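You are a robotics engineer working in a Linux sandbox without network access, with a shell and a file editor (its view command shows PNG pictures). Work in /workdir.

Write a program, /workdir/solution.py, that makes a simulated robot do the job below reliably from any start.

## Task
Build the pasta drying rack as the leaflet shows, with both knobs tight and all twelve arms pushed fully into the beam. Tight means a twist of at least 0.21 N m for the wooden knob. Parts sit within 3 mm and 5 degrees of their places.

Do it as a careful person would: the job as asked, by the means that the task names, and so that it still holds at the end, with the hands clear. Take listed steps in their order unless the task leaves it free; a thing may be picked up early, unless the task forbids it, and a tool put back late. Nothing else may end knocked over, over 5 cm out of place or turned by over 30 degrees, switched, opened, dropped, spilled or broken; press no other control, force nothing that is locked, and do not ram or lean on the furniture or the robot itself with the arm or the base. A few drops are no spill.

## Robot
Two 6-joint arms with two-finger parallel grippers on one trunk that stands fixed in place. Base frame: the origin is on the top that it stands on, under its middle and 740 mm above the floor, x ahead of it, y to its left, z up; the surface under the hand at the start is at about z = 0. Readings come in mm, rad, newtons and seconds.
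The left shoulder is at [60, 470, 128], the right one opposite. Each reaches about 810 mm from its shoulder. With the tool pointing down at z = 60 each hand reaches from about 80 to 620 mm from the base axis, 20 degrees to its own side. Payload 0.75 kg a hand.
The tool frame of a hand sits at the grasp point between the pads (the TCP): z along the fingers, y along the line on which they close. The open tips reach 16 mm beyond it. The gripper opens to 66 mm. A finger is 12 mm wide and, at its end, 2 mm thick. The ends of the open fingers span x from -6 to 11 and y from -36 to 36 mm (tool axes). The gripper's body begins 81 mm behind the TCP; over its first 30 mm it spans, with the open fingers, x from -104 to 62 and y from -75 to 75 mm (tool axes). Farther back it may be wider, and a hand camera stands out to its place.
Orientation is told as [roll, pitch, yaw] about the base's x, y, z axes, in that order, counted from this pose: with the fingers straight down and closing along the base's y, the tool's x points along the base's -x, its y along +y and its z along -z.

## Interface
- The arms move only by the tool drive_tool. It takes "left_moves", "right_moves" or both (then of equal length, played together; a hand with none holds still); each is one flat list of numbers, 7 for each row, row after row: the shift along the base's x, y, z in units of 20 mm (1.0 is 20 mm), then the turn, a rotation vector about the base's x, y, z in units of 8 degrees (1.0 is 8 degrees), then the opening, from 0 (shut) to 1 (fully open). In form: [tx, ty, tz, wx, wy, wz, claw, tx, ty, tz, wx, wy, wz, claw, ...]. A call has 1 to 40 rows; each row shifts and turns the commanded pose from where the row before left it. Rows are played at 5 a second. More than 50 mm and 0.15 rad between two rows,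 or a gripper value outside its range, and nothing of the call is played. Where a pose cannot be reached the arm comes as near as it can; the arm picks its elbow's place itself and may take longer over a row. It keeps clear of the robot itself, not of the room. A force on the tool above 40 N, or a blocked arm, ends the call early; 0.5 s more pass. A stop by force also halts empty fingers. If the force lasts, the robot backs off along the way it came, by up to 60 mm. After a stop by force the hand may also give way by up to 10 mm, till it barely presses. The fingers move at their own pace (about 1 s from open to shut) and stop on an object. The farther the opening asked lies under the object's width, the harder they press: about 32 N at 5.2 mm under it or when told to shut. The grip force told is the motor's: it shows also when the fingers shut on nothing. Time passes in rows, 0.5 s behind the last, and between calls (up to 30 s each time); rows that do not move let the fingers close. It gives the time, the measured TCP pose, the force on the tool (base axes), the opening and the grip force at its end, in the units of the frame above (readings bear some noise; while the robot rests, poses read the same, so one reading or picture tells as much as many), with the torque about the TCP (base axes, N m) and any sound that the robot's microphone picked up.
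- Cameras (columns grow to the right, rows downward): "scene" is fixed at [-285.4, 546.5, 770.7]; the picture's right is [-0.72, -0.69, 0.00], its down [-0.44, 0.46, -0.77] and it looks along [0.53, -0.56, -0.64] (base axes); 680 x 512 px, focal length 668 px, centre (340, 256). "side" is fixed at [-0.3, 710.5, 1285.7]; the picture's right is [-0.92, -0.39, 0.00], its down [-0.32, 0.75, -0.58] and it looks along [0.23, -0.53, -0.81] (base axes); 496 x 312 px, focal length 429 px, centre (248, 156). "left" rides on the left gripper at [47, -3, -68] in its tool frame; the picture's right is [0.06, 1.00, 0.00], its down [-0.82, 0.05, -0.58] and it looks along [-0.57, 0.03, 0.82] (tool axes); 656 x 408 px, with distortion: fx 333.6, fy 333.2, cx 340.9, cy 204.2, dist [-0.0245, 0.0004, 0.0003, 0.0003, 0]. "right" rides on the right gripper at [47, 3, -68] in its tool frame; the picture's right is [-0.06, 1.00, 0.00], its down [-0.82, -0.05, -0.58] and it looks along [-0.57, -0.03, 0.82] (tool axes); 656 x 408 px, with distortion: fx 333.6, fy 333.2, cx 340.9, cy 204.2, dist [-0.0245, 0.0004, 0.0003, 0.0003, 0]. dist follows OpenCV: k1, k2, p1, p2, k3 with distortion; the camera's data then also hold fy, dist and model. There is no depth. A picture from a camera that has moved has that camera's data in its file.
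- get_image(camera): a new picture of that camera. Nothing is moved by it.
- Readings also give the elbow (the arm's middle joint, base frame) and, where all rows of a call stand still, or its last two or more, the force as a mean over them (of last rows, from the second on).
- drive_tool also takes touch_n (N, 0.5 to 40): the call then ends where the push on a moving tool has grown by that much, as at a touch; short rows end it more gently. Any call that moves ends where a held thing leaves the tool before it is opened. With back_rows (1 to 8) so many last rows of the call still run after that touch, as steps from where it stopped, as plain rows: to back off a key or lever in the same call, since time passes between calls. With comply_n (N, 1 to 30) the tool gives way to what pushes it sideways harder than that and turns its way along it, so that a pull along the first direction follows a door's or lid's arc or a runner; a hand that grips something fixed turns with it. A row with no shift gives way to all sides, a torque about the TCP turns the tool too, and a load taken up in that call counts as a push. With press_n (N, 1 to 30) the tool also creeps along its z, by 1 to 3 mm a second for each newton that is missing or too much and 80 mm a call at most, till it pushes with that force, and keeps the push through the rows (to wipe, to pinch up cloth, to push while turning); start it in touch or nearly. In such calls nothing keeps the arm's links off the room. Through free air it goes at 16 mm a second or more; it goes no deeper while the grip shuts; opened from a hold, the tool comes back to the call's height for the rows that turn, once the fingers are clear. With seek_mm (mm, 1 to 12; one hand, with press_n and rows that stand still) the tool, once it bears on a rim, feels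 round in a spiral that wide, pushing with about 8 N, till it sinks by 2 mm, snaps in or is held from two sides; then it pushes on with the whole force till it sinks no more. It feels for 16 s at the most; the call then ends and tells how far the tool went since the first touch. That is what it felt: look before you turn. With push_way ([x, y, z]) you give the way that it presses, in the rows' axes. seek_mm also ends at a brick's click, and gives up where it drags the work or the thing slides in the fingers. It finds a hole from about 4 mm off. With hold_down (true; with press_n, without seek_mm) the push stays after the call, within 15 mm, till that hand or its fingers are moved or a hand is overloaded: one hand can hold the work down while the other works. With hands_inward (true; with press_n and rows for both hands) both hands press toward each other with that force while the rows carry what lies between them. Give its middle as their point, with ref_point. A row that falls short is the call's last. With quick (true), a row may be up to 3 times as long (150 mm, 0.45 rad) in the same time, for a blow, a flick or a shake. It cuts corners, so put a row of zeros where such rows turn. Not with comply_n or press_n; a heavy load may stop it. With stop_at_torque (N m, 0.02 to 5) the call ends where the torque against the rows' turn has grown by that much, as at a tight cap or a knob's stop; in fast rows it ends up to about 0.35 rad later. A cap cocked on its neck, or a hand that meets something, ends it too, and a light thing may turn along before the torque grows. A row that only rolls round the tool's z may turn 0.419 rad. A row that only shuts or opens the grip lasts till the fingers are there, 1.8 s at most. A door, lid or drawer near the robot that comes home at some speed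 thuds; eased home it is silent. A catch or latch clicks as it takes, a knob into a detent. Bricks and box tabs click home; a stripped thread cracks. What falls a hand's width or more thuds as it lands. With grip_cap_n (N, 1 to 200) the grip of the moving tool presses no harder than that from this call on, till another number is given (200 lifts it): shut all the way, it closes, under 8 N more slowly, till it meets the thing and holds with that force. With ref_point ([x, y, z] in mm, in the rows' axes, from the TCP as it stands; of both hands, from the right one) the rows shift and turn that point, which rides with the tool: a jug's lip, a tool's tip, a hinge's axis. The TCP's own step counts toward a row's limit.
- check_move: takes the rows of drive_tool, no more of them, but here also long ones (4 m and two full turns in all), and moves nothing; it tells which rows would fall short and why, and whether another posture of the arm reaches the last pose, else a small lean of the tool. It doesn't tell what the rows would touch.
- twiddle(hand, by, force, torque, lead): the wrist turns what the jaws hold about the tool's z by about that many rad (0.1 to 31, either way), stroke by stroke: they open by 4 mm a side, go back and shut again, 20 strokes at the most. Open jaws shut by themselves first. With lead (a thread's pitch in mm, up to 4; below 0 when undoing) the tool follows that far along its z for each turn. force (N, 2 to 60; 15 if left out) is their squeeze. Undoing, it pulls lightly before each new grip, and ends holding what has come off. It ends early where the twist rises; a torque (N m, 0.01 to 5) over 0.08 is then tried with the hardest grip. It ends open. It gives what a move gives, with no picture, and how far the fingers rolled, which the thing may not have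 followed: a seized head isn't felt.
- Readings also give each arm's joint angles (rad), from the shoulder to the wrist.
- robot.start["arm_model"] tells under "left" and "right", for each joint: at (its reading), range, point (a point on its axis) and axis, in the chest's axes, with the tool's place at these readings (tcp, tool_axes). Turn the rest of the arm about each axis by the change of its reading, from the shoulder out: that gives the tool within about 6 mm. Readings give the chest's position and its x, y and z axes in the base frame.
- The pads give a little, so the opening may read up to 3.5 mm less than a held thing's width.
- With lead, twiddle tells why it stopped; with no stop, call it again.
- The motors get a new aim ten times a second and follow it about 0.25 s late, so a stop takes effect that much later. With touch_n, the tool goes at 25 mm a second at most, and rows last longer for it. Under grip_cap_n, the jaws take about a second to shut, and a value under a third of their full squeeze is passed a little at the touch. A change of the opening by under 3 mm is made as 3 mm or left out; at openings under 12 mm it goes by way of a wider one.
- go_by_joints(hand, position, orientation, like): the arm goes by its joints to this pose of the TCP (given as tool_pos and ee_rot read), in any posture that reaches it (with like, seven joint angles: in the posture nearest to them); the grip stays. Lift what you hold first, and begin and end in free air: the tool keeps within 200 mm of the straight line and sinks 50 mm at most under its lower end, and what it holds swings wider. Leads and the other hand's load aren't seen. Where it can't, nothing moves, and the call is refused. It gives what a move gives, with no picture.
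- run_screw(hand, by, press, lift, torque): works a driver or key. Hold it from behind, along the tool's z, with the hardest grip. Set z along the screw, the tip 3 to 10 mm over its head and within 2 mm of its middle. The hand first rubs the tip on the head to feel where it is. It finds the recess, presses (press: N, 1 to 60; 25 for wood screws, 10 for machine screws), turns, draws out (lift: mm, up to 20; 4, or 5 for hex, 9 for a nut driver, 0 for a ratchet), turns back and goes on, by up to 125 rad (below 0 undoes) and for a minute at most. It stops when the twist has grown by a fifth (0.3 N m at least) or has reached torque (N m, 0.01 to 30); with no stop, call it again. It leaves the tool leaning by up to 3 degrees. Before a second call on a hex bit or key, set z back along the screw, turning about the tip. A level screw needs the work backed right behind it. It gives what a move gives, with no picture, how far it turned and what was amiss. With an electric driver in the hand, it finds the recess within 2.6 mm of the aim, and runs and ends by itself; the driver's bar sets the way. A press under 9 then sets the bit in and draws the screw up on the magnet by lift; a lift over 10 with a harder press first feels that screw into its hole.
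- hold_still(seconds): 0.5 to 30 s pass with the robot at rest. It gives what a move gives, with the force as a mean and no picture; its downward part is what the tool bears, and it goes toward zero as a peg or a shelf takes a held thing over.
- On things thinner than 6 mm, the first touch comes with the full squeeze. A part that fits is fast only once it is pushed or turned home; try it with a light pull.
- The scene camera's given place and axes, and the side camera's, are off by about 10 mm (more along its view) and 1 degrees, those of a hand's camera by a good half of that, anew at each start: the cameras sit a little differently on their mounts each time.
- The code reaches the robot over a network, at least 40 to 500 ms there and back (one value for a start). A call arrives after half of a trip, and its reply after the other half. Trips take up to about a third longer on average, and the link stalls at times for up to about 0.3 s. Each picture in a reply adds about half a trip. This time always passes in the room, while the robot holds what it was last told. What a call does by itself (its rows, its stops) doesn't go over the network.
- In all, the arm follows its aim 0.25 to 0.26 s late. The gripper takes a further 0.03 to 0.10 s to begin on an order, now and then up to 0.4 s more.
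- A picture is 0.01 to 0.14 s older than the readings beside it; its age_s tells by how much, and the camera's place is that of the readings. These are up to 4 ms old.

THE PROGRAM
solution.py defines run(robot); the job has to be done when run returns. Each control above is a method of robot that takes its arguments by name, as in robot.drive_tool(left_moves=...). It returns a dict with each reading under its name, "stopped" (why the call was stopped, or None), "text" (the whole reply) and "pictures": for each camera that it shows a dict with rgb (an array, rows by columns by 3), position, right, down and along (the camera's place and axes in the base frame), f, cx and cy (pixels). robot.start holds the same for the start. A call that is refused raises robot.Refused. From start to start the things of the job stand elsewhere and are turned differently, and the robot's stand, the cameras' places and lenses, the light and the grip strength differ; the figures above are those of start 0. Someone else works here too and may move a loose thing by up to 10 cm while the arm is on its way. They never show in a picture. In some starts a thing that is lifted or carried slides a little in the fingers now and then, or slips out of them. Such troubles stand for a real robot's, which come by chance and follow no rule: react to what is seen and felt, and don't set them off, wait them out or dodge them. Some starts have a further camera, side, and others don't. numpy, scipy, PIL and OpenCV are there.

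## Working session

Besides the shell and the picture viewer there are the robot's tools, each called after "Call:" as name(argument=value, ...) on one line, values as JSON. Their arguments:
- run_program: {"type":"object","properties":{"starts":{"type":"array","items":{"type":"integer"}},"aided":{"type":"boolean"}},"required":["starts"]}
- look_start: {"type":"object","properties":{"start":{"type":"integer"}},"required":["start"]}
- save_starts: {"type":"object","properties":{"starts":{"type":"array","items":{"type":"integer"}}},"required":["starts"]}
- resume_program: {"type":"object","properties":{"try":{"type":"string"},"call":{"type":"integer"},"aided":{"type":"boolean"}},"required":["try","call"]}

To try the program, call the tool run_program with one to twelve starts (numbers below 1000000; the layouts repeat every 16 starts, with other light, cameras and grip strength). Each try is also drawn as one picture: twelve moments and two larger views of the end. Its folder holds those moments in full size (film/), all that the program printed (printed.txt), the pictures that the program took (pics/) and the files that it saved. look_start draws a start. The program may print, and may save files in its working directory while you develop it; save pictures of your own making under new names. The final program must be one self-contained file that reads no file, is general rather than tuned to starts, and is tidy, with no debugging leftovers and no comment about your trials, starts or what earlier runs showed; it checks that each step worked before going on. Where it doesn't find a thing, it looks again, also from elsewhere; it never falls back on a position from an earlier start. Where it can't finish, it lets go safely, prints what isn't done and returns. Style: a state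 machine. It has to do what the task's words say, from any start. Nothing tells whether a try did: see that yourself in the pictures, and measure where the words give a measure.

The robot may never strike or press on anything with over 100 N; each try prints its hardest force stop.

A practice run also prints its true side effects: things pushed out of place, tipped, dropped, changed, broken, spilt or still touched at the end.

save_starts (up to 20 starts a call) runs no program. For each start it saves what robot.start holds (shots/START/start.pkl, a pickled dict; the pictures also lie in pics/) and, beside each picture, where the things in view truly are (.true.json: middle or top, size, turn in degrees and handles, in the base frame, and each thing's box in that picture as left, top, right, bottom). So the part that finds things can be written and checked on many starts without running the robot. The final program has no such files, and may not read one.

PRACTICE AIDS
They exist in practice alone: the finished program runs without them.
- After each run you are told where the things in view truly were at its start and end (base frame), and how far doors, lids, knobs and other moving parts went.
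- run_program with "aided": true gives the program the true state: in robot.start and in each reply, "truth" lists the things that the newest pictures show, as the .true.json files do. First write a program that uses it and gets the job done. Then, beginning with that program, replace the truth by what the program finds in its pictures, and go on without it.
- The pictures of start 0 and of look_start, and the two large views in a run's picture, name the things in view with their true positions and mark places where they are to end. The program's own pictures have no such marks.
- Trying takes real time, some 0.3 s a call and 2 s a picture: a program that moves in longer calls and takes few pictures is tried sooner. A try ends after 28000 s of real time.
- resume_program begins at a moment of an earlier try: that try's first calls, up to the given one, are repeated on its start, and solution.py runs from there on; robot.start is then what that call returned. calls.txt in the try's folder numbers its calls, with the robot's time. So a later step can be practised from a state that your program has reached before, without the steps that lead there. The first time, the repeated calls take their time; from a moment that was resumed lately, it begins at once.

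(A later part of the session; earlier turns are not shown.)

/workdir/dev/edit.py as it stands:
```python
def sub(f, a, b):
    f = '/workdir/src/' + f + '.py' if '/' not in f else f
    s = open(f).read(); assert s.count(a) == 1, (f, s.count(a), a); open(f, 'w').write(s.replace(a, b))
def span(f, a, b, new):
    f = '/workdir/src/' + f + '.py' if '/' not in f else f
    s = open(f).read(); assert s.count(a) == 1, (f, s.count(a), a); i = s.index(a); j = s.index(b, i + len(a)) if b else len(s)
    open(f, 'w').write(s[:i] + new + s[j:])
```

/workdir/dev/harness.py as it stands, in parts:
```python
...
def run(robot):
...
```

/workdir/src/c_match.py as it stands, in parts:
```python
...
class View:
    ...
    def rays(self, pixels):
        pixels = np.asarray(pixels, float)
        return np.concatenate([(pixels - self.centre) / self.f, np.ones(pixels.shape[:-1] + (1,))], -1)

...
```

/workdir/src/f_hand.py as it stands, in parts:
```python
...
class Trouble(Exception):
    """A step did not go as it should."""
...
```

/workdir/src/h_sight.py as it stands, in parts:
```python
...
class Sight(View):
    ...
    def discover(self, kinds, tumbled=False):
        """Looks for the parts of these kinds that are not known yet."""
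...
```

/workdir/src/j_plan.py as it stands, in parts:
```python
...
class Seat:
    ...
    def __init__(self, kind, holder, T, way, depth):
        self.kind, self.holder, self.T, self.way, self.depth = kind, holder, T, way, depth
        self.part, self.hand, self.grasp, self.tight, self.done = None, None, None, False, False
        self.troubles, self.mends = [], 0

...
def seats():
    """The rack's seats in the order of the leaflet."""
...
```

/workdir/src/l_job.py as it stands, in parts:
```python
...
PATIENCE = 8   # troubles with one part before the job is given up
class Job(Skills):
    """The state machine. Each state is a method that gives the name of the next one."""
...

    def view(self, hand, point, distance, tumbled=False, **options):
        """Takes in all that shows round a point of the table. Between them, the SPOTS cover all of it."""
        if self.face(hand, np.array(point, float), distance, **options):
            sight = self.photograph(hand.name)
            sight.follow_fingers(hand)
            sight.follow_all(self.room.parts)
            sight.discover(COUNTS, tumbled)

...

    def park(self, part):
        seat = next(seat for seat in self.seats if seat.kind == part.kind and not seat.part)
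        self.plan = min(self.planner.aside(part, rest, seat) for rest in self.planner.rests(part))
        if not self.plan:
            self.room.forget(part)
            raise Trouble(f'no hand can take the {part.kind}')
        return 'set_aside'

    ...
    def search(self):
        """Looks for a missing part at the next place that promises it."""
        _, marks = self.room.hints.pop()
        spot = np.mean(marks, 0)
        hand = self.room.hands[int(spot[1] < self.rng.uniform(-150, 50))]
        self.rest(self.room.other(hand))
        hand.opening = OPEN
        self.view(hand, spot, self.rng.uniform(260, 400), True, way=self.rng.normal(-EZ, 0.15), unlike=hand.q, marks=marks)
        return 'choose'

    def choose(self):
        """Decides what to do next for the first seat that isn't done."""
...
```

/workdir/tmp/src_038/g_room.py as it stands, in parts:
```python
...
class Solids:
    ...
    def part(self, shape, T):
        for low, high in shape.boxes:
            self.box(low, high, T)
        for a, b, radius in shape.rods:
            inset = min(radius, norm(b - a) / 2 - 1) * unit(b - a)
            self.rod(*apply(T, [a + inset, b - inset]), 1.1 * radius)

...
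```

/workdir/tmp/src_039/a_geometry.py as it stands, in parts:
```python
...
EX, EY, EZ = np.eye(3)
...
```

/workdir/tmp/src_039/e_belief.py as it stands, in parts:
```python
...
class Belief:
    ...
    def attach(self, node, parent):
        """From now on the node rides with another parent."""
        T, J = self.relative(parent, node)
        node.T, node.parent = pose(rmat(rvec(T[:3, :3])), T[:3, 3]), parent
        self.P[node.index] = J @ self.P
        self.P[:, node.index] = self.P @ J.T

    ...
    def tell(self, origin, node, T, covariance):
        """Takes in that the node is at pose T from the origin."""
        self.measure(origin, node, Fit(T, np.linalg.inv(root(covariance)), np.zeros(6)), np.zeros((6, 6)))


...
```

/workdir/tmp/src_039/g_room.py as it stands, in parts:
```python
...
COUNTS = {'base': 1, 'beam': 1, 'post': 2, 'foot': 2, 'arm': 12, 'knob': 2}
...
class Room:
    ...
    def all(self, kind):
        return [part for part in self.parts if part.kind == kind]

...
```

```bash
cd /workdir && cat src/c_match.py src/f_hand.py
```

```text
from b_shapes import *  # dev


# ---------------------------------------------------------------- fitting shapes to pictures

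class View:
    """A picture freed of lens distortion, with maps of its edges."""

    BINS = 8

    def __init__(self, picture):
        self.f = float(picture['f'])
        self.centre = np.array([picture['cx'], picture['cy']], float) - 0.5
        rgb = np.ascontiguousarray(picture['rgb'], dtype=np.uint8)
        self.h, self.w = rgb.shape[:2]
        if picture.get('dist') is not None:
            ideal = np.array([[self.f, 0, self.centre[0]], [0, self.f, self.centre[1]], [0, 0, 1]])
            real = ideal.copy()
            real[1, 1] = picture.get('fy', self.f)
            maps = cv2.initUndistortRectifyMap(real, np.array(picture['dist'], float), None, ideal,
                                               (self.w, self.h), cv2.CV_32FC1)
            rgb = cv2.remap(rgb, *maps, cv2.INTER_CUBIC, borderMode=cv2.BORDER_REPLICATE)
        self.rgb = rgb
        self.given = pose(Rotation.from_matrix(
            np.array([picture['right'], picture['down'], picture['along']], float).T).as_matrix(), picture['position'])
        self.smooth = cv2.GaussianBlur(rgb.astype(np.float32), (0, 0), 0.7)
        self.floor = 0.2 * float(np.percentile(self.smooth[::4, ::4], 80)) + 2
        self.hidden = np.zeros((self.h, self.w), bool)
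        self.maps = {}

    def project(self, points):
        return points[..., :2] / np.maximum(points[..., 2:], 1.0) * self.f + self.centre

    def rays(self, pixels):
        pixels = np.asarray(pixels, float)
        return np.concatenate([(pixels - self.centre) / self.f, np.ones(pixels.shape[:-1] + (1,))], -1)

    def shows(self, pixels, border=4):
        u, v = np.round(pixels).astype(int).T
        inside = (u >= border) & (u < self.w - border) & (v >= border) & (v < self.h - border)
        return inside & ~self.hidden[np.clip(v, 0, self.h - 1), np.clip(u, 0, self.w - 1)]

    def profiles(self, outline, offsets):
        """The colours at these offsets across each point of an outline."""
        normals, tangents = outline.normals[:, None, None], outline.normals[:, None, None, ::-1] * [1, -1]
        grid = outline.pixels[:, None, None] + offsets[:, None, None] * normals + np.array([[-1.4], [0], [1.4]]) * tangents
        found = cv2.remap(self.smooth, grid.reshape(len(grid), -1, 2).astype(np.float32), None, cv2.INTER_CUBIC,
                          borderMode=cv2.BORDER_REPLICATE)
        return found.reshape(grid.shape[:-1] + (3,)).mean(2)

    def edge_map(self, reach):
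        """For each edge direction, how strong an edge lies within about `reach` pixels."""
        if not self.maps:
            tone = np.log(cv2.GaussianBlur(self.smooth, (0, 0), 0.8) + self.floor)
            gx, gy = (cv2.Sobel(tone, cv2.CV_32F, *d, scale=1 / 8) for d in ((1, 0), (0, 1)))
            xx, yy, xy = (gx * gx).mean(2), (gy * gy).mean(2), (gx * gy).mean(2)
            power = np.hypot(xx - yy, 2 * xy) + 1e-12
            strength = power / (power + 0.02 ** 2) * np.sqrt(power / cv2.dilate(power, np.ones((3, 3))))
            strength[self.hidden] = 0
            cos2, sin2 = (xx - yy) / power, 2 * xy / power
            self.maps[0] = [(strength * np.maximum(cos2 * np.cos(a) + sin2 * np.sin(a), 0) ** 4).astype(np.float32)
                            for a in np.arange(self.BINS) * 2 * np.pi / self.BINS]
        if reach not in self.maps:
            kernel = np.ones((reach // 2 * 2 + 1,) * 2)
            stack = np.array([cv2.GaussianBlur(cv2.dilate(m, kernel), (0, 0), 0.5 * reach) for m in self.maps[0]])
            stack[:, self.hidden] = stack[:, [0, -1], :] = stack[:, :, [0, -1]] = 0.3
            self.maps[reach] = stack
        return self.maps[reach]

    def edges_near(self, outline, reach):
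        """Offsets and strengths of the edges beside each point of an outline."""
        offsets = np.arange(-reach - 1, reach + 1.01, 0.5)
        profile = self.profiles(outline, offsets)
        slope = profile[:, 2:] - profile[:, :-2]
        size = np.sqrt((slope ** 2).mean(2))
        size[slope.sum(2) * outline.polarity[:, None] > 0] = 0
        before, here, after = size[:, :-2], size[:, 1:-1], size[:, 2:]
        place = offsets[2:-2] + 0.25 * (after - before) / np.maximum(2 * here - before - after, 1e-6)
        contrast = ((slope[:, 1:-1] / (profile[:, 2:-2] + self.floor)) ** 2).mean(2)
        peak = (here > before) & (here >= after)
        return np.where(peak, place, 99.0), peak * contrast / (contrast + 0.025 ** 2)

    def bears_out(self, outline):
        """Which points of an outline lie on a step in colour that their neighbours share, unlike mere grain."""
        offsets, order = np.arange(-6, 6.01, 0.5), np.arange(outline.count)
        near = (outline.edge[:, None] == outline.edge) & (np.abs(order[:, None] - order) <= 2)
        profile = np.tensordot(near / near.sum(1, keepdims=True), np.log(np.abs(self.profiles(outline, offsets)) + self.floor), 1)
        size = np.sqrt(((profile[:, 4:] - profile[:, :-4]) ** 2).mean(2))
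        peak = size[:, 1:-1] >= np.maximum(np.maximum(size[:, :-2], size[:, 2:]), 0.045)
        return (peak & (np.abs(offsets[3:-3]) < 1.3 + 1.5 * outline.bias[:, None])).any(1)


def blocked(shape, eye, points, slack=0.6):
    """Whether the shape's solids stand between the eye and each point (all in the shape's axes)."""
    rays = points - eye
    rays[np.abs(rays) < 1e-9] = 1e-9
    out = np.zeros(len(points), bool)
    for low, high in shape.boxes:
        t0, t1 = (low + slack - eye) / rays, (high - slack - eye) / rays
        enter, leave = np.minimum(t0, t1).max(1), np.maximum(t0, t1).min(1)
        out |= (enter < leave) & (enter < 1) & (leave > 0)
    for a, b, radius in shape.rods:
        axis = unit(b - a)
        along, start = rays @ axis + 1e-9, (eye - a) @ axis
        across, offset = rays - along[:, None] * axis, eye - a - start * axis
        qa, qb = (across ** 2).sum(1) + 1e-9, across @ offset
        root = np.sqrt(np.maximum(qb ** 2 - qa * (offset @ offset - (radius - slack) ** 2), 0))
        t0, t1 = (slack - start) / along, (norm(b - a) - slack - start) / along
        enter = np.maximum((-qb - root) / qa, np.minimum(t0, t1))
        leave = np.minimum((-qb + root) / qa, np.maximum(t0, t1))
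        out |= (enter < leave) & (enter < 1) & (leave > 0)
    return out


def outline_points(shape, eye, f, spacing=4.0):
    """Points on the edges that face the eye: places, tangents, dark sides and edge numbers."""
    groups = []

    def straight(a, b, dark):
        ra, rb = norm(a - eye), norm(b - eye)
        count = min(int(norm((a - eye) / ra - (b - eye) / rb) * f / spacing), 70)
        if count >= 1:
            t = (np.arange(count) + 1) / (count + 1)
            t = t * ra / (t * ra + (1 - t) * rb)
            groups.append((a + t[:, None] * (b - a), np.tile(unit(b - a), (count, 1)), np.tile(dark, (count, 1))))

    for a, b, n1, n2, dark in shape.lines:
        if max(n1 @ (eye - a), n2 @ (eye - a)) >= 0:
            straight(a, b, dark)
    for a, b, ra, rb in shape.cones:
        axis = unit(b - a)
        height = (eye - a) @ axis
        toward = eye - a - height * axis
        lean = (ra + (rb - ra) * height / norm(b - a)) / max(norm(toward), 1e-6)
        if abs(lean) < 1:
            for s in (-1, 1):
                out = lean * unit(toward) + s * np.sqrt(1 - lean ** 2) * skew(axis) @ unit(toward)
                straight(a + ra * out, b + rb * out, np.zeros(3))
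    for centre, axis, radius, slopes, hole in shape.rings:
        if hole and axis @ unit(eye - centre) < 0.2:
            continue
        count = int(np.clip(2 * np.pi * radius * f / norm(eye - centre) / 3, 8, 48))
        angle = np.arange(count) * 2 * np.pi / count
        u = unit(skew(axis) @ [0.6, 0.5, 0.62])
        out = np.outer(np.cos(angle), u) + np.outer(np.sin(angle), skew(axis) @ u)
        one, two = (np.cos(s) * (out @ (eye - centre) - radius) + np.sin(s) * axis @ (eye - centre) > 0 for s in slopes)
        out = out[one | two if slopes[1] - slopes[0] > 1 else one ^ two]   # a blunt edge shows only in the outline
        groups.append((centre + radius * out, out @ skew(axis).T, -out * hole))
    if not groups:
        return np.zeros((0, 3)), np.zeros((0, 3)), np.zeros((0, 3)), np.zeros(0, int)
    points, tangents, dark = (np.concatenate(part) for part in zip(*groups))
    return points, tangents, dark, np.repeat(np.arange(len(groups)), [len(g[0]) for g in groups])


class Outline:
    """The visible edge points of a shape at pose T in a camera's axes, and how they move with T."""

    def __init__(self, view, shape, T, others=()):
        eye = inv(T)[:3, 3]
        points, tangents, dark, edge = outline_points(shape, eye, view.f)
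        seen = apply(T, points)
        keep = (seen[:, 2] > 25) & view.shows(view.project(seen)) & ~blocked(shape, eye, points)
        for other, back in others:
            keep[keep] = ~blocked(other, back[:3, 3], apply(back, seen[keep]), 0.2)
        self.points, self.edge, seen = points[keep], edge[keep], seen[keep]
        self.count = len(seen)
        crosswise = (np.abs(points[:, 0]) > 70) & (np.abs(tangents[:, 0]) < 0.1)
        self.end = (np.sign(points[:, 0]) * np.where(dark.any(1), np.abs(points[:, 2]) > 12, crosswise))[keep]
        self.pixels = view.project(seen)
        self.bias = np.hypot(0.22, 0.13 * view.f / seen[:, 2])   # pixels by which a whole edge may show amiss
        lens = np.zeros((self.count, 2, 3))
        lens[:, 0, 0] = lens[:, 1, 1] = view.f / seen[:, 2]
        lens[:, :, 2] = -view.f * seen[:, :2] / seen[:, 2:] ** 2
        lens = lens @ T[:3, :3]
        self.motion = np.concatenate([lens, np.cross(self.points[:, None], lens)], 2)
        along = np.einsum('nij,nj->ni', lens, tangents[keep])
        self.normals = along[:, ::-1] * [-1, 1] / np.maximum(norm(along, axis=1, keepdims=True), 1e-9)
        self.polarity = np.sign(np.einsum('ni,nij,nj->n', self.normals, lens, dark[keep]))
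        self.jacobian = np.einsum('ni,nij->nj', self.normals, self.motion)


class Fit:
    """A fitted pose T, with the measurement `rows @ xi = values` about it.

    `support` is the share of the outline that lies on any edge, however faint. `proof` is the share that the picture
    bears out, and `ends` the same for each end in view of a long part, which alone tell a slide along it."""

    def __init__(self, T, rows=None, values=None, count=0, support=0.0, score=-np.inf):
        self.T, self.rows, self.values = T, rows, values
        self.count, self.support, self.score, self.proof, self.ends = count, support, score, 0.0, []

    def proven(self, whole, ends=0.0):
        return self.proof > whole and min(self.ends, default=1) >= ends


def root(covariance):
    values, vectors = np.linalg.eigh(covariance)
    return vectors * np.sqrt(np.maximum(values, 1e-14))


def search(view, shape, T, covariance, others, rng, keep=3):
    """The best distinct poses of an annealed random search within the covariance."""
    outline = Outline(view, shape, T, others)
    if outline.count < 8:
        return []
    pick = rng.permutation(outline.count)[:220]
    scale = root(covariance)
    motion = (outline.motion[pick] @ scale).reshape(-1, 6)
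    _, sizes, axes = np.linalg.svd(motion / np.sqrt(len(pick)), full_matrices=False)
    if sizes[0] < 1.0:
        return []
    scale, motion = scale @ axes.T, (motion @ axes.T).astype(np.float32)
    normals = outline.normals[pick]
    bins = np.round(np.arctan2(normals[:, 1], normals[:, 0]) / np.pi * View.BINS).astype(int) % View.BINS
    origin = (outline.pixels[pick] + 0.5).astype(np.float32)
    tries = rng.normal(size=(3000 if sizes[0] > 8 else 800, 6)) * np.where(sizes > 1, 1.3, 0.5)
    for reach in [r for r in (12, 6, 6, 3, 3, 1, 1) if r <= max(sizes[0], 3)]:
        pixels = (origin + (tries.astype(np.float32) @ motion.T).reshape(len(tries), -1, 2)).astype(np.int32)
        votes = view.edge_map(reach)[bins, np.clip(pixels[..., 1], 0, view.h - 1),
                                     np.clip(pixels[..., 0], 0, view.w - 1)].mean(1)
        ranked = tries[np.argsort(0.004 * (tries ** 2).sum(1) - votes)[:300]]
        best = []
        while len(ranked) and len(best) < 10:
            best.append(ranked[0])
            ranked = ranked[norm((ranked - ranked[0]) * sizes, axis=1) > max(reach, 3)]
        jitter = rng.normal(size=(len(best), 70, 6)) * np.minimum(0.5 * reach / sizes, 0.5)
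        jitter[:, 0] = 0
        tries = (np.array(best)[:, None] + jitter).reshape(-1, 6)
    return [T @ step(scale @ z) for z in best[:keep]]


def refine(view, shape, start, expected, covariance, others):
    """Draws the shape's edges onto the picture's, from a pose within a few pixels."""
    T, pull = start, np.linalg.inv(covariance)
    for reach, widths in ((7, (3.0, 2.2, 1.6)), (4, (1.5, 1.1, 0.9)), (3, (0.8, 0.7, 0.7))):
        outline = Outline(view, shape, T, others)
        if outline.count < 8:
            return Fit(T)
        places, strengths = view.edges_near(outline, reach)
        J, xi, prior = outline.jacobian, np.zeros(6), between(T, expected)
        for width in widths:
            votes = strengths ** 2 * np.exp(-0.5 * ((places - (J @ xi)[:, None]) / width) ** 2)
            total = votes.sum(1)
            aim, trust = (votes * places).sum(1) / (total + 1e-12), total / (total + 0.1)
            shared = np.bincount(outline.edge, trust)[outline.edge]
            weight = trust / (0.45 ** 2 + outline.bias ** 2 * shared)
            xi = np.linalg.solve(J.T @ (weight[:, None] * J) + pull, J.T @ (weight * aim) + pull @ prior)
        T = T @ step(xi)
    hit = (strengths * np.exp(-0.5 * (places - (J @ xi)[:, None]) ** 2 / (0.9 + 2 * outline.bias[:, None] ** 2))).max(1)
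    support = float(np.minimum(hit / 0.5, 1).mean())
    off = between(expected, T)
    fit = Fit(T, np.sqrt(weight)[:, None] * J, np.sqrt(weight) * (aim - J @ xi), outline.count, support,
              (support + hit.mean() - 0.6) * outline.count / (outline.count + 25) - 0.006 * off @ pull @ off)
    fit.outline, fit.residual, fit.trust, fit.hit = outline, aim - J @ xi, trust, hit  # dev
    return fit


def match(view, shape, expected, covariance, others=()):
    """The pose of a shape in a camera's axes that suits both the picture and the expectation."""
    starts = search(view, shape, expected, covariance, others, np.random.default_rng(0))
    fits = [refine(view, shape, start, expected, covariance, others) for start in starts + [expected]]
    fit = max(fits, key=lambda fit: fit.score)
    outline = Outline(view, shape, fit.T, others)
    if fit.count and outline.count:
        shown = view.bears_out(outline)
        fit.proof = shown.mean()
        fit.ends = [shown[outline.end == end].mean() for end in (-1, 1) if np.sum(outline.end == end) > 2]
        fit.outline, fit.hit = outline, shown  # dev
    return fit
from e_belief import *  # dev


# ---------------------------------------------------------------- the hands

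OPEN = 66.0                                                   # the widest gap between the fingers
LEVERS = np.array([520, 520, 430, 200, 220, 120])              # mm that the hand sweeps per radian of each joint
STIFFNESS = np.array([43, 265, 227, 10, 37, 10.4]) * 1000     # N mm per radian
SLACK = spread(0.7, 0.2)                                       # what the model of an arm leaves unexplained


class Trouble(Exception):
    """A step did not go as it should."""


def travel(a, b):
    return norm((a - b) * LEVERS, axis=-1)


def sag(q):
    """How far each joint's aim has to lead it to bear the arm's weight."""
    L = links(q)
    axes, origins = np.einsum('...jab,jb->...ja', L[..., :3, :3], AXES), L[..., :3, 3]
    gripper = origins[..., 5:, :] + 90 * L[..., 5:, :3, 0]
    moments = np.cross(axes, gripper - origins)[..., 2]
    moments[..., 1] += 0.8 * np.cross(axes[..., 1, :], origins[..., 2, :])[..., 2]
    return moments * [0, 0.5, 0.5, 1.2, 0.6, 0] * DEG / 300


def play(q):
    """How far friction lets each joint trail its aim. The shoulder's grows with its load."""
    return np.array([0.17, 0.33, 0.38, 0.15, 0.18, 0.22]) * DEG + np.abs(sag(q)) * [0, 0.5, 0, 0, 0, 0]


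ARM_BALLS = {1: [(0, 0, z, 32) for z in range(120, 271, 50)] + [(30, 0, 300, 50), (0, 30, 300, 26), (0, -30, 300, 26)],
             2: [(0, 0, 0, 62)] + [(x, 0, 0, 55) for x in range(60, 301, 60)],
             4: [(45, 0, 0, 46)]}
BODY_BALLS = [(0, -35, -98, 33), (0, 0, -110, 40), (0, 35, -98, 33), (53, 0, -76, 16), (32, 0, -88, 14),
              (-50, 0, -122, 24), (-82, 0, -110, 35)]
FINGER_BALLS = [(1, 1.5, 13, 3), (6, 1.5, 13, 3), (0, 3.5, 6, 4.5), (7, 3.5, 6, 4.5), (-2, 5.5, -3, 6), (7, 5.5, -3, 6),
                (-4, 9, -15, 8.5), (7, 9, -15, 8.5), (-7, 13, -30, 12), (6, 13, -30, 12), (0, 18, -55, 23), (0, 22, -85, 25)]


class Hand:
    """One arm with its gripper and camera: its readings, its estimated pose and the rows that move it."""

    def __init__(self, name, belief, start):
        self.name, self.belief = name, belief
        self.side = 1 if name == 'left' else -1
        self.stand = belief.add(Node(shift(60, 470 * self.side, 128)), spread((5, 5, 3), 0.4))
        self.linkage = belief.add(Linkage(self.stand), np.diag(np.square(np.array([1.2, 0.6, 0.6, 2.5, 1.8, 2.2]) * DEG)))
        self.tool = belief.add(Node(np.eye(4), self.linkage), SLACK)
        self.read(start)
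        mount = inv(self.tool.world) @ View(start['pictures'][name]).given
        self.camera = belief.add(Node(mount, self.tool), spread((3.5, 3.5, 6), 0.45))
        self.opening, self.width = OPEN, 0.0   # the gap asked for, and the width of what is gripped
        self.load, self.origin = None, None    # the part that rides with the tool, and where it lay
        self.forget_aim()
        self.samples += 8

    @property
    def q(self):
        return self.linkage.q

    @property
    def home(self):
        """The posture in which the arm is out of the other's way."""
        return np.array([0.25 if self.side > 0 else 0.1, -0.45, 1.75, 0, 1.6, 0])

    def read(self, reply):
        def reading(key):
            return np.array(reply[f'{self.name}_{key}'], float)

        q = reading('joint angles')[[0, 1, 3, 4, 5, 6]] * [-self.side, 1, 1, -self.side, 1, -self.side]
        told = pose(Rotation.from_euler('xyz', reading('ee_rot')).as_matrix() @ ry(np.pi),
                    reading('tool_pos') - (60, 470 * self.side, 128))
        weights = np.array([1, 1, 1, 200, 200, 200]) / 300
        J = weights[:, None] * jacobian(q)
        q = q + np.linalg.solve(J.T @ J + np.eye(6), J.T @ (weights * between(fk(q), told)))
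        moved = travel(q, self.q)
        if moved > 1.2:
            keep = 0.85 * np.exp(-moved / 500)
            self.tool.T = step(keep * between(np.eye(4), self.tool.T))
            self.belief.fade(self.tool, keep, SLACK)
        else:
            self.belief.fade(self.tool, 0.98, SLACK)
        self.linkage.read(q)
        self.gap, self.force, self.torque = float(reading('finger_gap')), reading('ft_force'), reading('torque')

    def posture(self, T):
        """The joint readings at which the tool truly is at T (one pose or a stack)."""
        return ik(inv(self.stand.T) @ T @ inv(self.tool.T)) - self.linkage.offsets

    def pose_at(self, q):
        return self.stand.T @ fk(q + self.linkage.offsets) @ self.tool.T

    def line(self, A, B):
        """Postures along the straight way between two tool poses."""
        xi = between(A, B)
        count = int(max(norm(xi[:3]) / 10, norm(xi[3:]) / 0.05)) + 2
        return self.posture(np.array([A @ step(t * xi) for t in np.linspace(0, 1, count)]))

    def balls(self, q, gap, extra=()):
        """Centres, for each of a stack of postures, and radii of balls that fill arm, gripper and fingers."""
        L = self.stand.T @ links(q + self.linkage.offsets)
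        fingers = [(x, s * (gap / 2 + y), z, r) for x, y, z, r in FINGER_BALLS for s in (-1, 1)]
        groups = [(L[:, j], np.array(balls, float)) for j, balls in ARM_BALLS.items()]
        groups.append((L[:, 5] @ FLANGE @ self.tool.T, np.array(BODY_BALLS + fingers + list(extra))))
        centres = [balls[:, :3] @ np.swapaxes(T[:, :3, :3], 1, 2) + T[:, None, :3, 3] for T, balls in groups]
        return np.concatenate(centres, 1), np.concatenate([balls[:, 3] for _, balls in groups])

    def forget_aim(self):
        """The robot has set its aim to about where the arm stands."""
        self.aim, self.course = self.q + sag(self.q), self.q.copy()
        self.way, self.push, self.samples = np.zeros(6), np.zeros(6), np.full(6, 0.3)

    def learn_aim(self, before):
        """Where the joints come to rest after a move through free air tells what the robot's aim truly is."""
        telling = (np.abs(self.q - before) * LEVERS > 4) & (np.abs(self.way) == 1)
        self.samples = np.minimum(self.samples + telling, 25)
        self.aim = self.aim - telling * (self.aim - self.q - sag(self.q) - self.way * play(self.q)) / self.samples

    def leads(self, q, force, point=(0, 0, 0)):
        """How far each joint's aim has to lead it for a point of the tool to exert the force."""
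        pull = self.pose_at(q)[:3, :3].T @ force
        return jacobian(q + self.linkage.offsets).T @ np.concatenate([pull, np.cross(point, pull)]) / STIFFNESS

    @property
    def twist(self):
        """The torque (N m) exerted about the fingers' axis: the mean of what the wrist's lag and its motor tell."""
        lag = (self.aim - self.q - play(self.q))[5]
        return (lag * STIFFNESS[5] / 1000 - self.torque @ self.tool.world[:3, 2]) / 2

    def aims(self, path, force=None, point=(0, 0, 0)):
        """The aims that lead the arm through these postures, ahead of its sag and friction.

        In free air they start from where the arm truly is. With a force, to be exerted at a point of the tool by
        the end, they carry on the course of the aims before, from which a touch may have kept the arm."""
        corners = [self.q if force is None and not self.push.any() else self.course, *np.clip(path, LOW - 0.04, HIGH + 0.03)]
        fine = np.concatenate([np.linspace(a, b, int(travel(a, b) / 5) + 2 + 6 // len(path))[1:]
                               for a, b in zip(corners, corners[1:])])
        bias = self.aim - corners[0] - sag(corners[0]) - self.way * play(corners[0]) - self.push
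        push = np.zeros(6) if force is None else self.leads(fine[-1], force, point)
        aims, last = [self.aim], corners[0]
        for q, trail, lead in zip(fine, play(fine), sag(fine) + np.linspace(self.push, push, len(fine) + 1)[1:]):
            self.way = np.clip(self.way + (q - last) * LEVERS / 0.8, -1, 1)
            bias = bias * np.exp(-travel(q, last) / 300)
            aims.append(q + lead + self.way * trail + bias)
            last = q
        self.aim, self.course, self.push = aims[-1], fine[-1], push
        return np.array(aims)

    def easing(self, force=(0, 0, 0)):
        """The aims that take all push but this force off the arm where it stands."""
        self.course, self.way, self.push = self.q.copy(), np.zeros(6), self.leads(self.q, force)
        aims = np.linspace(self.aim, self.q + sag(self.q) + self.push, 8)
        self.aim = aims[-1]
        return aims

    def rows(self, aims, speed, least=0):
        """Rows for drive_tool that go through these aims, `least` of them or more."""
        T = fk(aims)
        turns = np.arccos(np.clip((np.einsum('nij,nij->n', T[1:, :3, :3], T[:-1, :3, :3]) - 1) / 2, -1, 1))
        effort = np.max([norm(np.diff(T[:, :3, 3], axis=0), axis=1) / 46, turns / 0.138,
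                         np.abs(np.diff(aims, axis=0)).max(1) / 0.22], 0)
        done = np.concatenate([[0], np.cumsum(effort + 1e-9)])
        count = max(int(done[-1] / speed) + 1, least - 2)
        single = count == 1 and done[-1] < 0.3 and not least
        paces = np.array([1] if single else [0.5] + [1] * (count - 1) + [0.5, 0.15])
        marks = np.concatenate([[0], np.cumsum(paces)]) * done[-1] / paces.sum()
        T = fk(np.array([np.interp(marks, done, aim) for aim in aims.T]).T)
        return [self.row(B[:3, 3] - A[:3, 3], rvec(B[:3, :3] @ A[:3, :3].T)) for A, B in zip(T, T[1:])]

    def row(self, move=(0, 0, 0), turn=(0, 0, 0)):
        return [float(v) for v in (*np.divide(move, 20), *np.divide(turn, 8 * DEG), self.opening / OPEN)]
```

```bash
cd /workdir && cat dev/m.py dev/notes.py dev/g.sh dev/build.py dev/e25.py; ls runs/039_start31 | grep '^c0' | tail -8; ls runs/039_start28 | grep '^c09' | tr '\n' ' '
```

```text
def main(robot, job):
    job = job or Job(robot)
    try: job.run()
    finally: print([(i, t[:50]) for i, s in enumerate(job.seats) for t in s.troubles[:2]], 'mends', sum(s.mends for s in job.seats))
import builtins
def note(*a): pass
builtins.note=note
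#!/bin/bash
# g.sh RUN [from] [to] [pattern]
awk -v a=${2:-0} -v b=${3:-99999} '$1+0>=a && $1+0<=b' /workdir/runs/$1/notes.txt | grep -E "${4:-STATE|FOUND \[|ENTER|SHORT|RELEASED|CHECK|bear|stopped|seen|MISSING|TROUBLE}" | cut -c1-${W:-130}
"""build.py final | build.py MAIN.py [checkpoint]"""
import sys, glob, re, base64
def source(dev):
    text = '\n\n'.join(open(f).read() for f in sorted(glob.glob('/workdir/src/[a-z]_*.py')))
    lines = [l for l in text.split('\n') if not (l.endswith('# dev') and (not dev or l.startswith('from ')))]
    imports = sorted({l for l in lines if re.match(r'(import|from) ', l)}, key=lambda l: (l.startswith('from'), l))
    body = re.sub(r'\n{4,}', '\n\n\n', '\n'.join(l for l in lines if l not in imports)).strip('\n')
    return open('/workdir/src/head.txt').read() + '\n'.join(imports) + '\n\n\n' + body + '\n'
if __name__ == '__main__':
    if sys.argv[1] == 'final': text = source(False)
    else:
        text = source(True) + open('/workdir/dev/harness.py').read() + open(sys.argv[1]).read()
        if len(sys.argv) > 2:
            text += '\nRESUME_AT = %d\nRESUME = %r\n' % (int(re.findall(r'c(\d+)\.pkl', sys.argv[2])[0]), base64.b85encode(open(sys.argv[2], 'rb').read()))
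        else: text += '\nRESUME_AT = 0\nRESUME = None\n'
    compile(text, 'solution.py', 'exec')
    open('/workdir/solution.py', 'w').write(text); print(len(text.split('\n')), 'lines')
def main(robot, job):
    job.seat.troubles = []
    job.run()
c0292.pkl
c0294.pkl
c0297.pkl
c0299.pkl
c0302.pkl
c0305.pkl
c0308.pkl
c0311.pkl
c0916.pkl c0925.pkl c0928.pkl c0936.pkl c0963.pkl c0972.pkl c0975.pkl c0988.pkl 
```

View /workdir/start0/pics/000_scene.png

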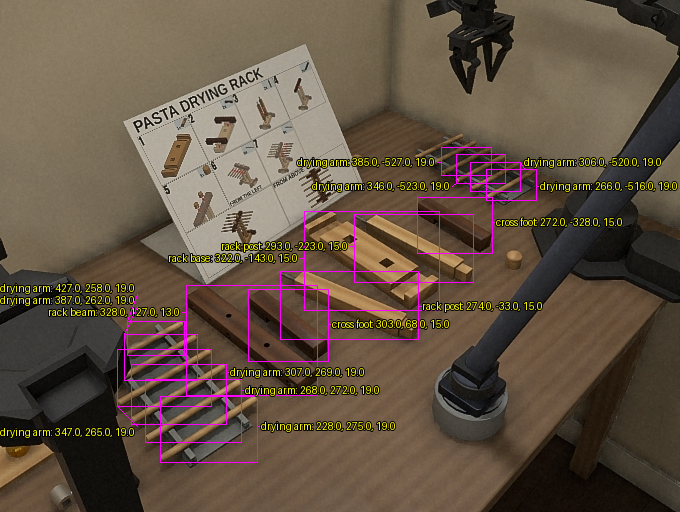

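View /workdir/runs/039_start29/film.png

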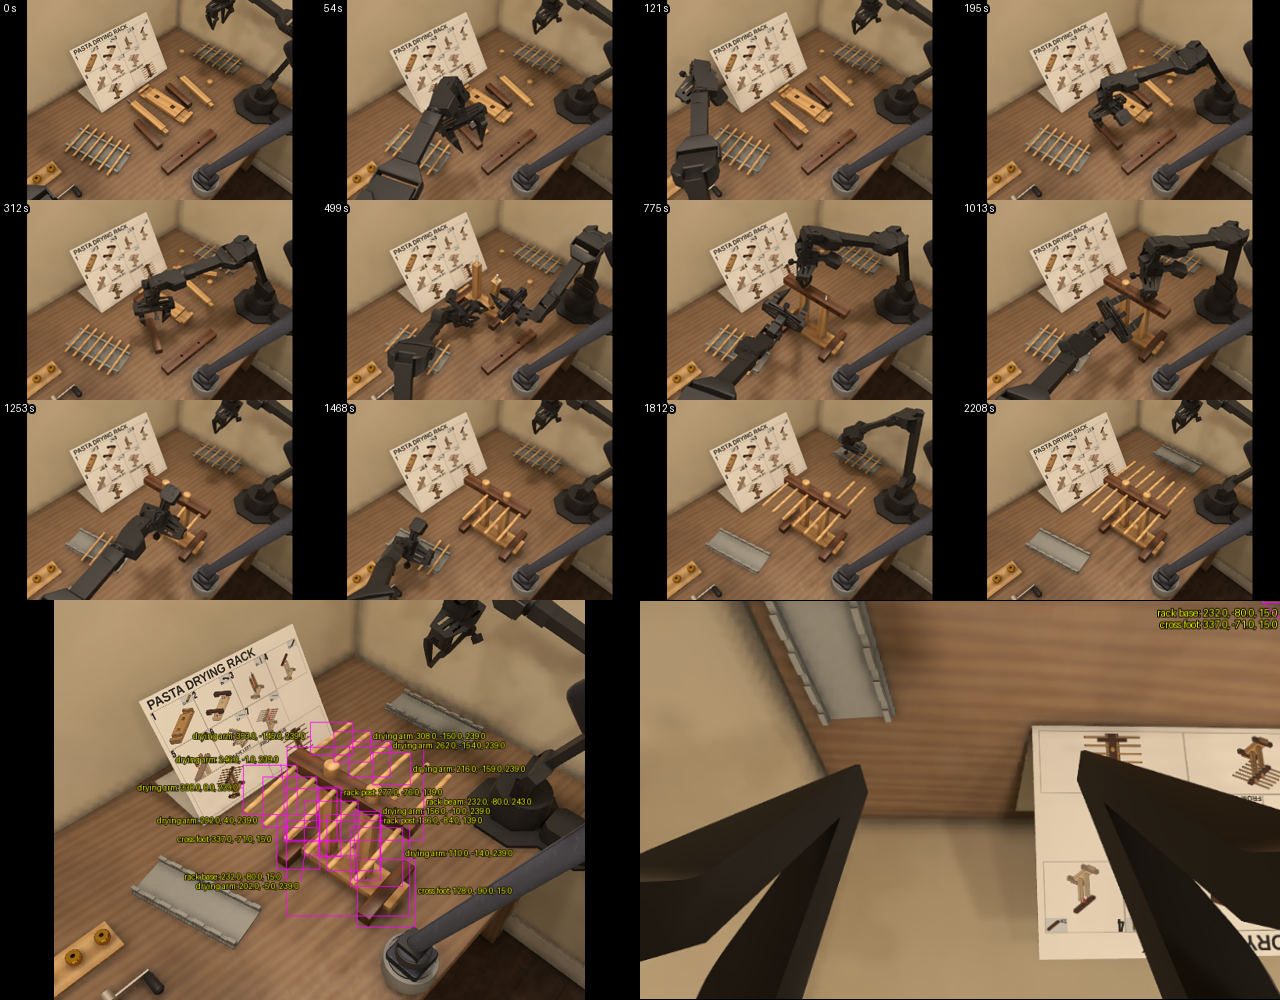

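```bash
cd /workdir && cat dev/edit.py dev/harness.py && W=120 dev/g.sh 039_start31 240 320 'STATE|TROUBLE' && ls runs/039_start31 | grep '^c0' | tr '\n' ' '
```

```text
def sub(f, a, b):
    f = '/workdir/src/' + f + '.py' if '/' not in f else f
    s = open(f).read(); assert s.count(a) == 1, (f, s.count(a), a); open(f, 'w').write(s.replace(a, b))
def span(f, a, b, new):
    f = '/workdir/src/' + f + '.py' if '/' not in f else f
    s = open(f).read(); assert s.count(a) == 1, (f, s.count(a), a); i = s.index(a); j = s.index(b, i + len(a)) if b else len(s)
    open(f, 'w').write(s[:i] + new + s[j:])

# ================= dev harness
import pickle, time, sys, io, base64, zlib, traceback, types, os
np.set_printoptions(precision=2, suppress=True, linewidth=200)
class Dev:
    out = None; n = 0; log = []; view = None; im = None; truth = []; save_pics = True
def say(*a):
    if Dev.out is None: Dev.out = open('notes.txt', 'w')
    print(Dev.n, *a, file=Dev.out, flush=True)
def flush_picture():
    if Dev.im is not None and Dev.save_pics:
        cv2.imwrite('v%04d_%s.jpg' % (Dev.at, Dev.view.name), Dev.im[..., ::-1], [cv2.IMWRITE_JPEG_QUALITY, 92])
    Dev.im = None
def paint(v, fit, good=(0, 255, 0)):
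    if Dev.view is not v or Dev.im is None:
        flush_picture(); Dev.view = v; Dev.at = Dev.n
        Dev.im = cv2.resize((255 * (v.rgb / 255.) ** .75).astype(np.uint8), None, fx=1.5, fy=1.5, interpolation=cv2.INTER_CUBIC)
    if fit.count:
        for (u, w), h in zip(v.project(apply(fit.T, fit.outline.points)), fit.hit):
            cv2.circle(Dev.im, (int(round((u + .5) * 1.5 - .5)), int(round((w + .5) * 1.5 - .5))), 1, good if h > .3 else (255, 0, 0), -1)
def six(xi): return '[%.1f %.1f %.1f | %.1f %.1f %.1f]' % (*xi[:3], *(np.asarray(xi[3:]) / DEG))
def note(what, *a):
    if what == 'follow':
        v, part, fit, T, steady, wider = a
        paint(v, fit, (0, 255, 0) if steady else (255, 160, 0))
        say('  follow', v.name, part.kind, part.index.start // 6, 'n%d s%.2f p%.2f e%.2f' % (fit.count, fit.support, fit.proof, min(fit.ends, default=9)), 'ok' if steady else 'NO', 'WIDER' * bool(wider), six(between(T, fit.T)),
            'chi %.0f' % v.belief.surprise(v.camera, part, fit, v.noise(part.kind, T)) if fit.count else '')
    elif what == 'fingers':
        v, hand, fit, T = a; paint(v, fit, (0, 200, 255))
        say('  fingers', hand.name, 'n%d s%.2f' % (fit.count, fit.support), six(between(T, fit.T)))
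    elif what == 'candidate':
        v, kind, fit, rest, image = a; ok = fit.count and v.convincing(kind, fit, image)
        if ok: paint(v, fit, (255, 255, 255))
        if fit.support > .7: say('  candidate', v.name, kind, rest[:3, 3].round(), 's%.2f p%.2f fill %.2f %s share %.2f' % (fit.support, fit.proof, v.filled(kind, fit.T, image), v.stats, v.share(SHAPES[kind], fit.T)[1]), 'FOUND' * bool(ok))
    elif what == 'settle':
        hand, miss, T = a; say('  settle', hand.name, six(np.r_[T[:3, :3] @ miss[:3], T[:3, :3] @ miss[3:]]))
    elif what == 'checkpoint': checkpoint(*a)
    else: say(what, *a)
class Pick(pickle.Pickler):
    def persistent_id(s, o):
        if isinstance(o, Rec): return 'robot'
        if isinstance(o, (type, types.FunctionType)) and globals().get(o.__name__) is o and o.__module__ == Dev.__module__: return o.__name__
def checkpoint(job, tag=''):
    b = io.BytesIO(); Pick(b, 1).dump(job)
    open('c%04d.pkl' % Dev.n, 'wb').write(zlib.compress(b.getvalue()))
def restore(blob, robot):
    class Un(pickle.Unpickler):
        def persistent_load(s, k): return robot if k == 'robot' else globals()[k]
    return Un(io.BytesIO(zlib.decompress(blob))).load()
class Rec:
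    def __init__(s, robot):
        s.robot = robot; s.start = robot.start; s.Refused = robot.Refused; s.add('start', {}, robot.start)
    def add(s, n, kw, r):
        e = {k: v for k, v in r.items() if k != 'pictures'}
        e['pictures'] = {c: dict(p, rgb=None) for c, p in r.get('pictures', {}).items()}
        Dev.log.append((Dev.n, n, kw, e))
        if r.get('truth'): Dev.truth = r['truth']
    def __getattr__(s, n):
        def f(**kw):
            Dev.n += 1
            r = getattr(s.robot, n)(**kw); s.add(n, kw, r)
            if n == 'get_image': say('picture', kw['camera']); return r
            hs = [h for h in ('left', 'right') if h + '_moves' in kw or kw.get('hand') == h]
            extra = [l for l in r['text'].split('\n') if not l.startswith(('left_', 'right_', 'clock', 'chest', 'truth')) and 'joints allow' not in l]
            say(n, {k: (len(v) // 7 if 'moves' in k else np.round(v, 2).tolist() if isinstance(v, (list, float)) else v) for k, v in kw.items()}, 't%.1f' % r['clock'],
                *['p%s F%s M%s gap%.1f' % (r[h + '_tool_pos'], r[h + '_ft_force'], r[h + '_torque'], r[h + '_finger_gap']) for h in hs], ' / '.join(extra)[:600])
            return r
        return f
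def run(robot):
    Dev.n = RESUME_AT
    robot = Rec(robot); t = time.time()
    try:
        main(robot, restore(base64.b85decode(RESUME), robot) if RESUME else None)
    except Exception:
        say(traceback.format_exc()); print(traceback.format_exc()[-700:])
    finally:
        flush_picture(); pickle.dump(Dev.log, open('log.pkl', 'wb'))
        print('calls', Dev.n, 'real %.0f s, cpu %.0f s' % (time.time() - t, time.process_time()))
258 STATE choose beam 4
258 STATE fetch beam 4
266 STATE insert beam 4
267 TROUBLE stopped in row 11 (right hand): the held thing left the tool; the commanded pose is now the measured one
267 STATE recover beam 4
271 STATE choose beam 4
271 STATE search beam 4
273 STATE choose beam 4
273 STATE search beam 4
275 STATE choose beam 4
275 TROUBLE no hand can take the beam
275 STATE recover beam 4
278 STATE choose beam 4
278 STATE search beam 4
281 STATE choose beam 4
281 TROUBLE no hand can take the beam
281 STATE recover beam 4
284 STATE choose beam 4
284 STATE search beam 4
287 STATE choose beam 4
287 TROUBLE no hand can take the beam
287 STATE recover beam 4
290 STATE choose beam 4
290 STATE search beam 4
292 STATE choose beam 4
292 STATE search beam 4
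294 STATE choose beam 4
294 TROUBLE no hand can take the beam
294 STATE recover beam 4
297 STATE choose beam 4
297 STATE search beam 4
299 STATE choose beam 4
299 TROUBLE no hand can take the beam
299 STATE recover beam 4
302 STATE choose beam 4
302 STATE search beam 4
305 STATE choose beam 4
305 TROUBLE no hand can take the beam
305 STATE recover beam 4
308 STATE choose beam 4
308 STATE search beam 4
311 STATE choose beam 4
311 TROUBLE no hand can take the beam
311 STATE finish beam 4
c0000.pkl c0022.pkl c0024.pkl c0026.pkl c0028.pkl c0030.pkl c0032.pkl c0034.pkl c0037.pkl c0054.pkl c0062.pkl c0081.pkl c0091.pkl c0093.pkl c0106.pkl c0118.pkl c0128.pkl c0130.pkl c0139.pkl c0152.pkl c0161.pkl c0163.pkl c0174.pkl c0190.pkl c0197.pkl c0199.pkl c0219.pkl c0233.pkl c0258.pkl c0266.pkl c0267.pkl c0271.pkl c0273.pkl c0275.pkl c0278.pkl c0281.pkl c0284.pkl c0287.pkl c0290.pkl c0292.pkl c0294.pkl c0297.pkl c0299.pkl c0302.pkl c0305.pkl c0308.pkl c0311.pkl 
```

```bash
cd /workdir && cat src/e_belief.py src/d_arm.py
```

```text
from d_arm import *  # dev


# ---------------------------------------------------------------- what is known of where things are

class Node:
    """An estimated pose, given in the axes of its parent (or of the base frame)."""

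    def __init__(self, T, parent=None):
        self.T, self.parent, self.index = T, parent, None

    def motion(self):
        return np.eye(6)

    def nudge(self, xi):
        self.T = self.T @ step(xi)

    @property
    def world(self):
        return self.T if self.parent is None else self.parent.world @ self.T

    @property
    def place(self):
        return self.world[:3, 3]


class Linkage(Node):
    """An arm from shoulder to tool. What is estimated is how far its joint readings are off."""

    def __init__(self, parent):
        super().__init__(np.eye(4), parent)
        self.q, self.offsets = np.zeros(6), np.zeros(6)

    def read(self, q):
        self.q, self.T = q, fk(q + self.offsets)

    def motion(self):
        return jacobian(self.q + self.offsets)

    def nudge(self, xi):
        self.offsets = self.offsets + xi
        self.read(self.q)


class Belief:
    """One Kalman filter over a tree of poses: arms, cameras and parts."""

    def __init__(self):
        self.nodes, self.P = [], np.zeros((0, 0))

    def add(self, node, covariance):
        node.index = slice(len(self.P), len(self.P) + 6)
        self.nodes.append(node)
        self.P = np.pad(self.P, (0, 6))
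        self.loosen(node, covariance)
        return node

    def loosen(self, node, covariance):
        self.P[node.index, node.index] += covariance

    def fade(self, node, keep, covariance):
        """Forgets part of what is known of a node, towards the given covariance."""
        self.P[node.index] *= keep
        self.P[:, node.index] *= keep
        self.loosen(node, (1 - keep ** 2) * covariance)

    def reset(self, node, T, covariance, parent=None):
        node.T, node.parent = T, parent
        self.fade(node, 0.0, covariance)

    def locate(self, node):
        """A node's pose in the base frame, and how it moves with the state."""
        if node is None:
            return np.eye(4), np.zeros((6, len(self.P)))
        T, J = self.locate(node.parent)
        J = adjoint(inv(node.T)) @ J
        J[:, node.index] += node.motion()
        return T @ node.T, J

    def relative(self, origin, node):
        (A, JA), (B, JB) = self.locate(origin), self.locate(node)
        T = inv(A) @ B
        return T, JB - adjoint(inv(T)) @ JA

    def predict(self, origin, node):
        T, J = self.relative(origin, node)
        return T, J @ self.P @ J.T

    def attach(self, node, parent):
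        """From now on the node rides with another parent."""
        T, J = self.relative(parent, node)
        node.T, node.parent = pose(rmat(rvec(T[:3, :3])), T[:3, 3]), parent
        self.P[node.index] = J @ self.P
        self.P[:, node.index] = self.P @ J.T

    def innovation(self, origin, node, fit, noise):
        T, J = self.relative(origin, node)
        axes, rows = np.linalg.qr(fit.rows)
        H = rows @ J
        return H, axes.T @ fit.values - rows @ between(fit.T, T), np.eye(len(H)) + rows @ noise @ rows.T + H @ self.P @ H.T

    def surprise(self, origin, node, fit, noise):
        """The squared Mahalanobis distance of a measurement from what is expected."""
        _, miss, S = self.innovation(origin, node, fit, noise)
        return float(miss @ np.linalg.solve(S, miss))

    def measure(self, origin, node, fit, noise):
        H, miss, S = self.innovation(origin, node, fit, noise)
        gain = np.linalg.solve(S, H @ self.P).T
        change = gain @ miss
        self.P -= gain @ S @ gain.T
        self.P = (self.P + self.P.T) / 2 + np.diag((0.03 * change) ** 2)   # room for the error of linearising
        for each in self.nodes:
            each.nudge(change[each.index])

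    def tell(self, origin, node, T, covariance):
        """Takes in that the node is at pose T from the origin."""
        self.measure(origin, node, Fit(T, np.linalg.inv(root(covariance)), np.zeros(6)), np.zeros((6, 6)))


def turned(covariance, R):
    """A pose covariance given in outer axes, in those of a thing whose orientation is R."""
    A = adjoint(pose(R.T))
    return A @ covariance @ A.T
from c_match import *  # dev


# ---------------------------------------------------------------- an arm's kinematics, from its shoulder

AXES = np.array([EZ, EY, EY, EX, EY, EX])
CROSS = np.array([skew(axis) for axis in AXES])
OFFSETS = np.array([(0, 0, 0), (0, 0, 0), (59.55, 0, 300), (300, 0, 0), (0, 0, 0), (0, 0, 0)])
FLANGE = pose(ry(np.pi / 2), (199.7, 0, 0))
LOW = np.array([-2.9, -1.6, 0.62, -2.9, 0.25, -2.9])
HIGH = np.array([2.9, 1.17, 2.95, 2.9, 2.14, 2.9])


def links(q):
    """The poses of the six links, for one posture or a stack of them."""
    angle = (np.asarray(q) - [0, 0, np.pi / 2, 0, 0, 0])[..., None, None]
    T = np.zeros(angle.shape[:-2] + (4, 4))
    T[..., :3, :3] = np.eye(3) + np.sin(angle) * CROSS + (1 - np.cos(angle)) * (CROSS @ CROSS)
    T[..., :3, 3], T[..., 3, 3] = OFFSETS, 1
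    for j in range(1, 6):
        T[..., j, :, :] = T[..., j - 1, :, :] @ T[..., j, :, :]
    return T


def fk(q):
    return links(q)[..., 5, :, :] @ FLANGE


def ik(T):
    """The elbow-up posture with the wrist bent forward, for one tool pose or a stack of them."""
    x, y, z = np.moveaxis(T[..., :3, 3] - FLANGE[0, 3] * T[..., :3, 2], -1, 0)
    upper, fore, crank = norm(OFFSETS[2]), norm(OFFSETS[3]), np.arctan2(OFFSETS[2, 0], OFFSETS[2, 2])
    bend = np.arccos(np.clip((x * x + y * y + z * z - upper ** 2 - fore ** 2) / (2 * upper * fore), -1, 1))
    lean = np.arctan2(np.hypot(x, y), z) - np.arctan2(fore * np.sin(bend), upper + fore * np.cos(bend))
    q = np.stack([np.arctan2(y, x), lean - crank, bend + crank] + [0 * x] * 3, -1)
    M = np.swapaxes(links(q)[..., 2, :3, :3], -1, -2) @ T[..., :3, :3] @ FLANGE[:3, :3].T
    q[..., 3] = np.arctan2(M[..., 1, 0], -M[..., 2, 0])
    q[..., 4] = np.arccos(np.clip(M[..., 0, 0], -1, 1))
    q[..., 5] = np.arctan2(M[..., 0, 1], M[..., 0, 2])
    return q


def leeway(q):
    """How far the joint nearest to the end of its range is from there."""
    return np.minimum(q - LOW, HIGH - q).min(-1)


def jacobian(q):
    """How the tool moves, in its own axes, with each joint."""
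    L = links(q)
    tool = L[5] @ FLANGE
    axes = np.einsum('jab,jb->ja', L[:, :3, :3], AXES)
    return np.concatenate([np.cross(axes, tool[:3, 3] - L[:, :3, 3]) @ tool[:3, :3], axes @ tool[:3, :3]], 1).T
```

```bash
cd /workdir && grep -n "attach\|\.tell(\|\.rays(" src/*.py; cat > dev/e9.py <<'E'
from edit import *
sub('l_job', "self.view(hand, spot, self.rng.uniform(260, 400), True, way=self.rng.normal(-EZ, 0.15), unlike=hand.q, marks=marks)",
 "self.view(hand, spot, self.rng.uniform(260, 400), way=self.rng.normal(-EZ, 0.15), unlike=hand.q, marks=marks)")
sub('l_job', "def view(self, hand, point, distance, tumbled=False, **options):", "def view(self, hand, point, distance, **options):")
sub('l_job', "sight.discover(COUNTS, tumbled)", "sight.discover(COUNTS, tumbled=bool(self.seat.troubles))")
sub('l_job', """    def park(self, part):
""", """    def park(self, part):
        self.seat.detours += 1
        if self.seat.detours > PATIENCE:
            raise Trouble(f'the {part.kind} cannot be laid where it should')
""")
sub('j_plan', "self.troubles, self.mends = [], 0", "self.troubles, self.mends, self.detours = [], 0, 0")
span('e_belief', "    def attach(self, node, parent):", "    def innovation", "")
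span('e_belief', "\n    def tell(self, origin, node, T, covariance):", "\n\ndef turned", "")
span('c_match', "    def rays(self, pixels):", "    def shows", "")
E
cd dev && PYTHONPATH=. python3 e9.py && cd .. && tail -20 src/e_belief.py && cat > dev/e25.py <<'E'
def main(robot, job):
    job.seat.troubles = job.seat.troubles[:1]
    for s in job.seats: s.detours = getattr(s, 'detours', 0)
    for h in job.room.hands: h.width = getattr(h, 'width', 0)
    first = job.seats.index(job.seat); choose = job.choose
    class Stop(Exception): pass
    def stopping(self):
        if all(s.done for s in job.seats[:first + STOP_AFTER]): raise Stop()
        return choose()
    Job.choose = stopping
    try: job.run()
    except Stop: pass
    finally: print([(i, t[:50]) for i, s in enumerate(job.seats) for t in s.troubles[:4]], 'mends', sum(s.mends for s in job.seats))
STOP_AFTER = 1
E
python3 dev/build.py dev/e25.py runs/039_start31/c0267.pkl
```

```text
src/e_belief.py:89:    def attach(self, node, parent):

    def surprise(self, origin, node, fit, noise):
        """The squared Mahalanobis distance of a measurement from what is expected."""
        _, miss, S = self.innovation(origin, node, fit, noise)
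        return float(miss @ np.linalg.solve(S, miss))

    def measure(self, origin, node, fit, noise):
        H, miss, S = self.innovation(origin, node, fit, noise)
        gain = np.linalg.solve(S, H @ self.P).T
        change = gain @ miss
        self.P -= gain @ S @ gain.T
        self.P = (self.P + self.P.T) / 2 + np.diag((0.03 * change) ** 2)   # room for the error of linearising
        for each in self.nodes:
            each.nudge(change[each.index])


def turned(covariance, R):
    """A pose covariance given in outer axes, in those of a thing whose orientation is R."""
    A = adjoint(pose(R.T))
    return A @ covariance @ A.T
2503 lines
```

```bash
cd /workdir && sed -i "s/h.width = getattr(h, 'width', 0)/h.width = getattr(h, 'width', WIDTHS[h.load.kind] if h.load else 0)/" dev/e25.py && python3 dev/build.py dev/e25.py runs/039_start31/c0267.pkl
```

```text
2503 lines
```

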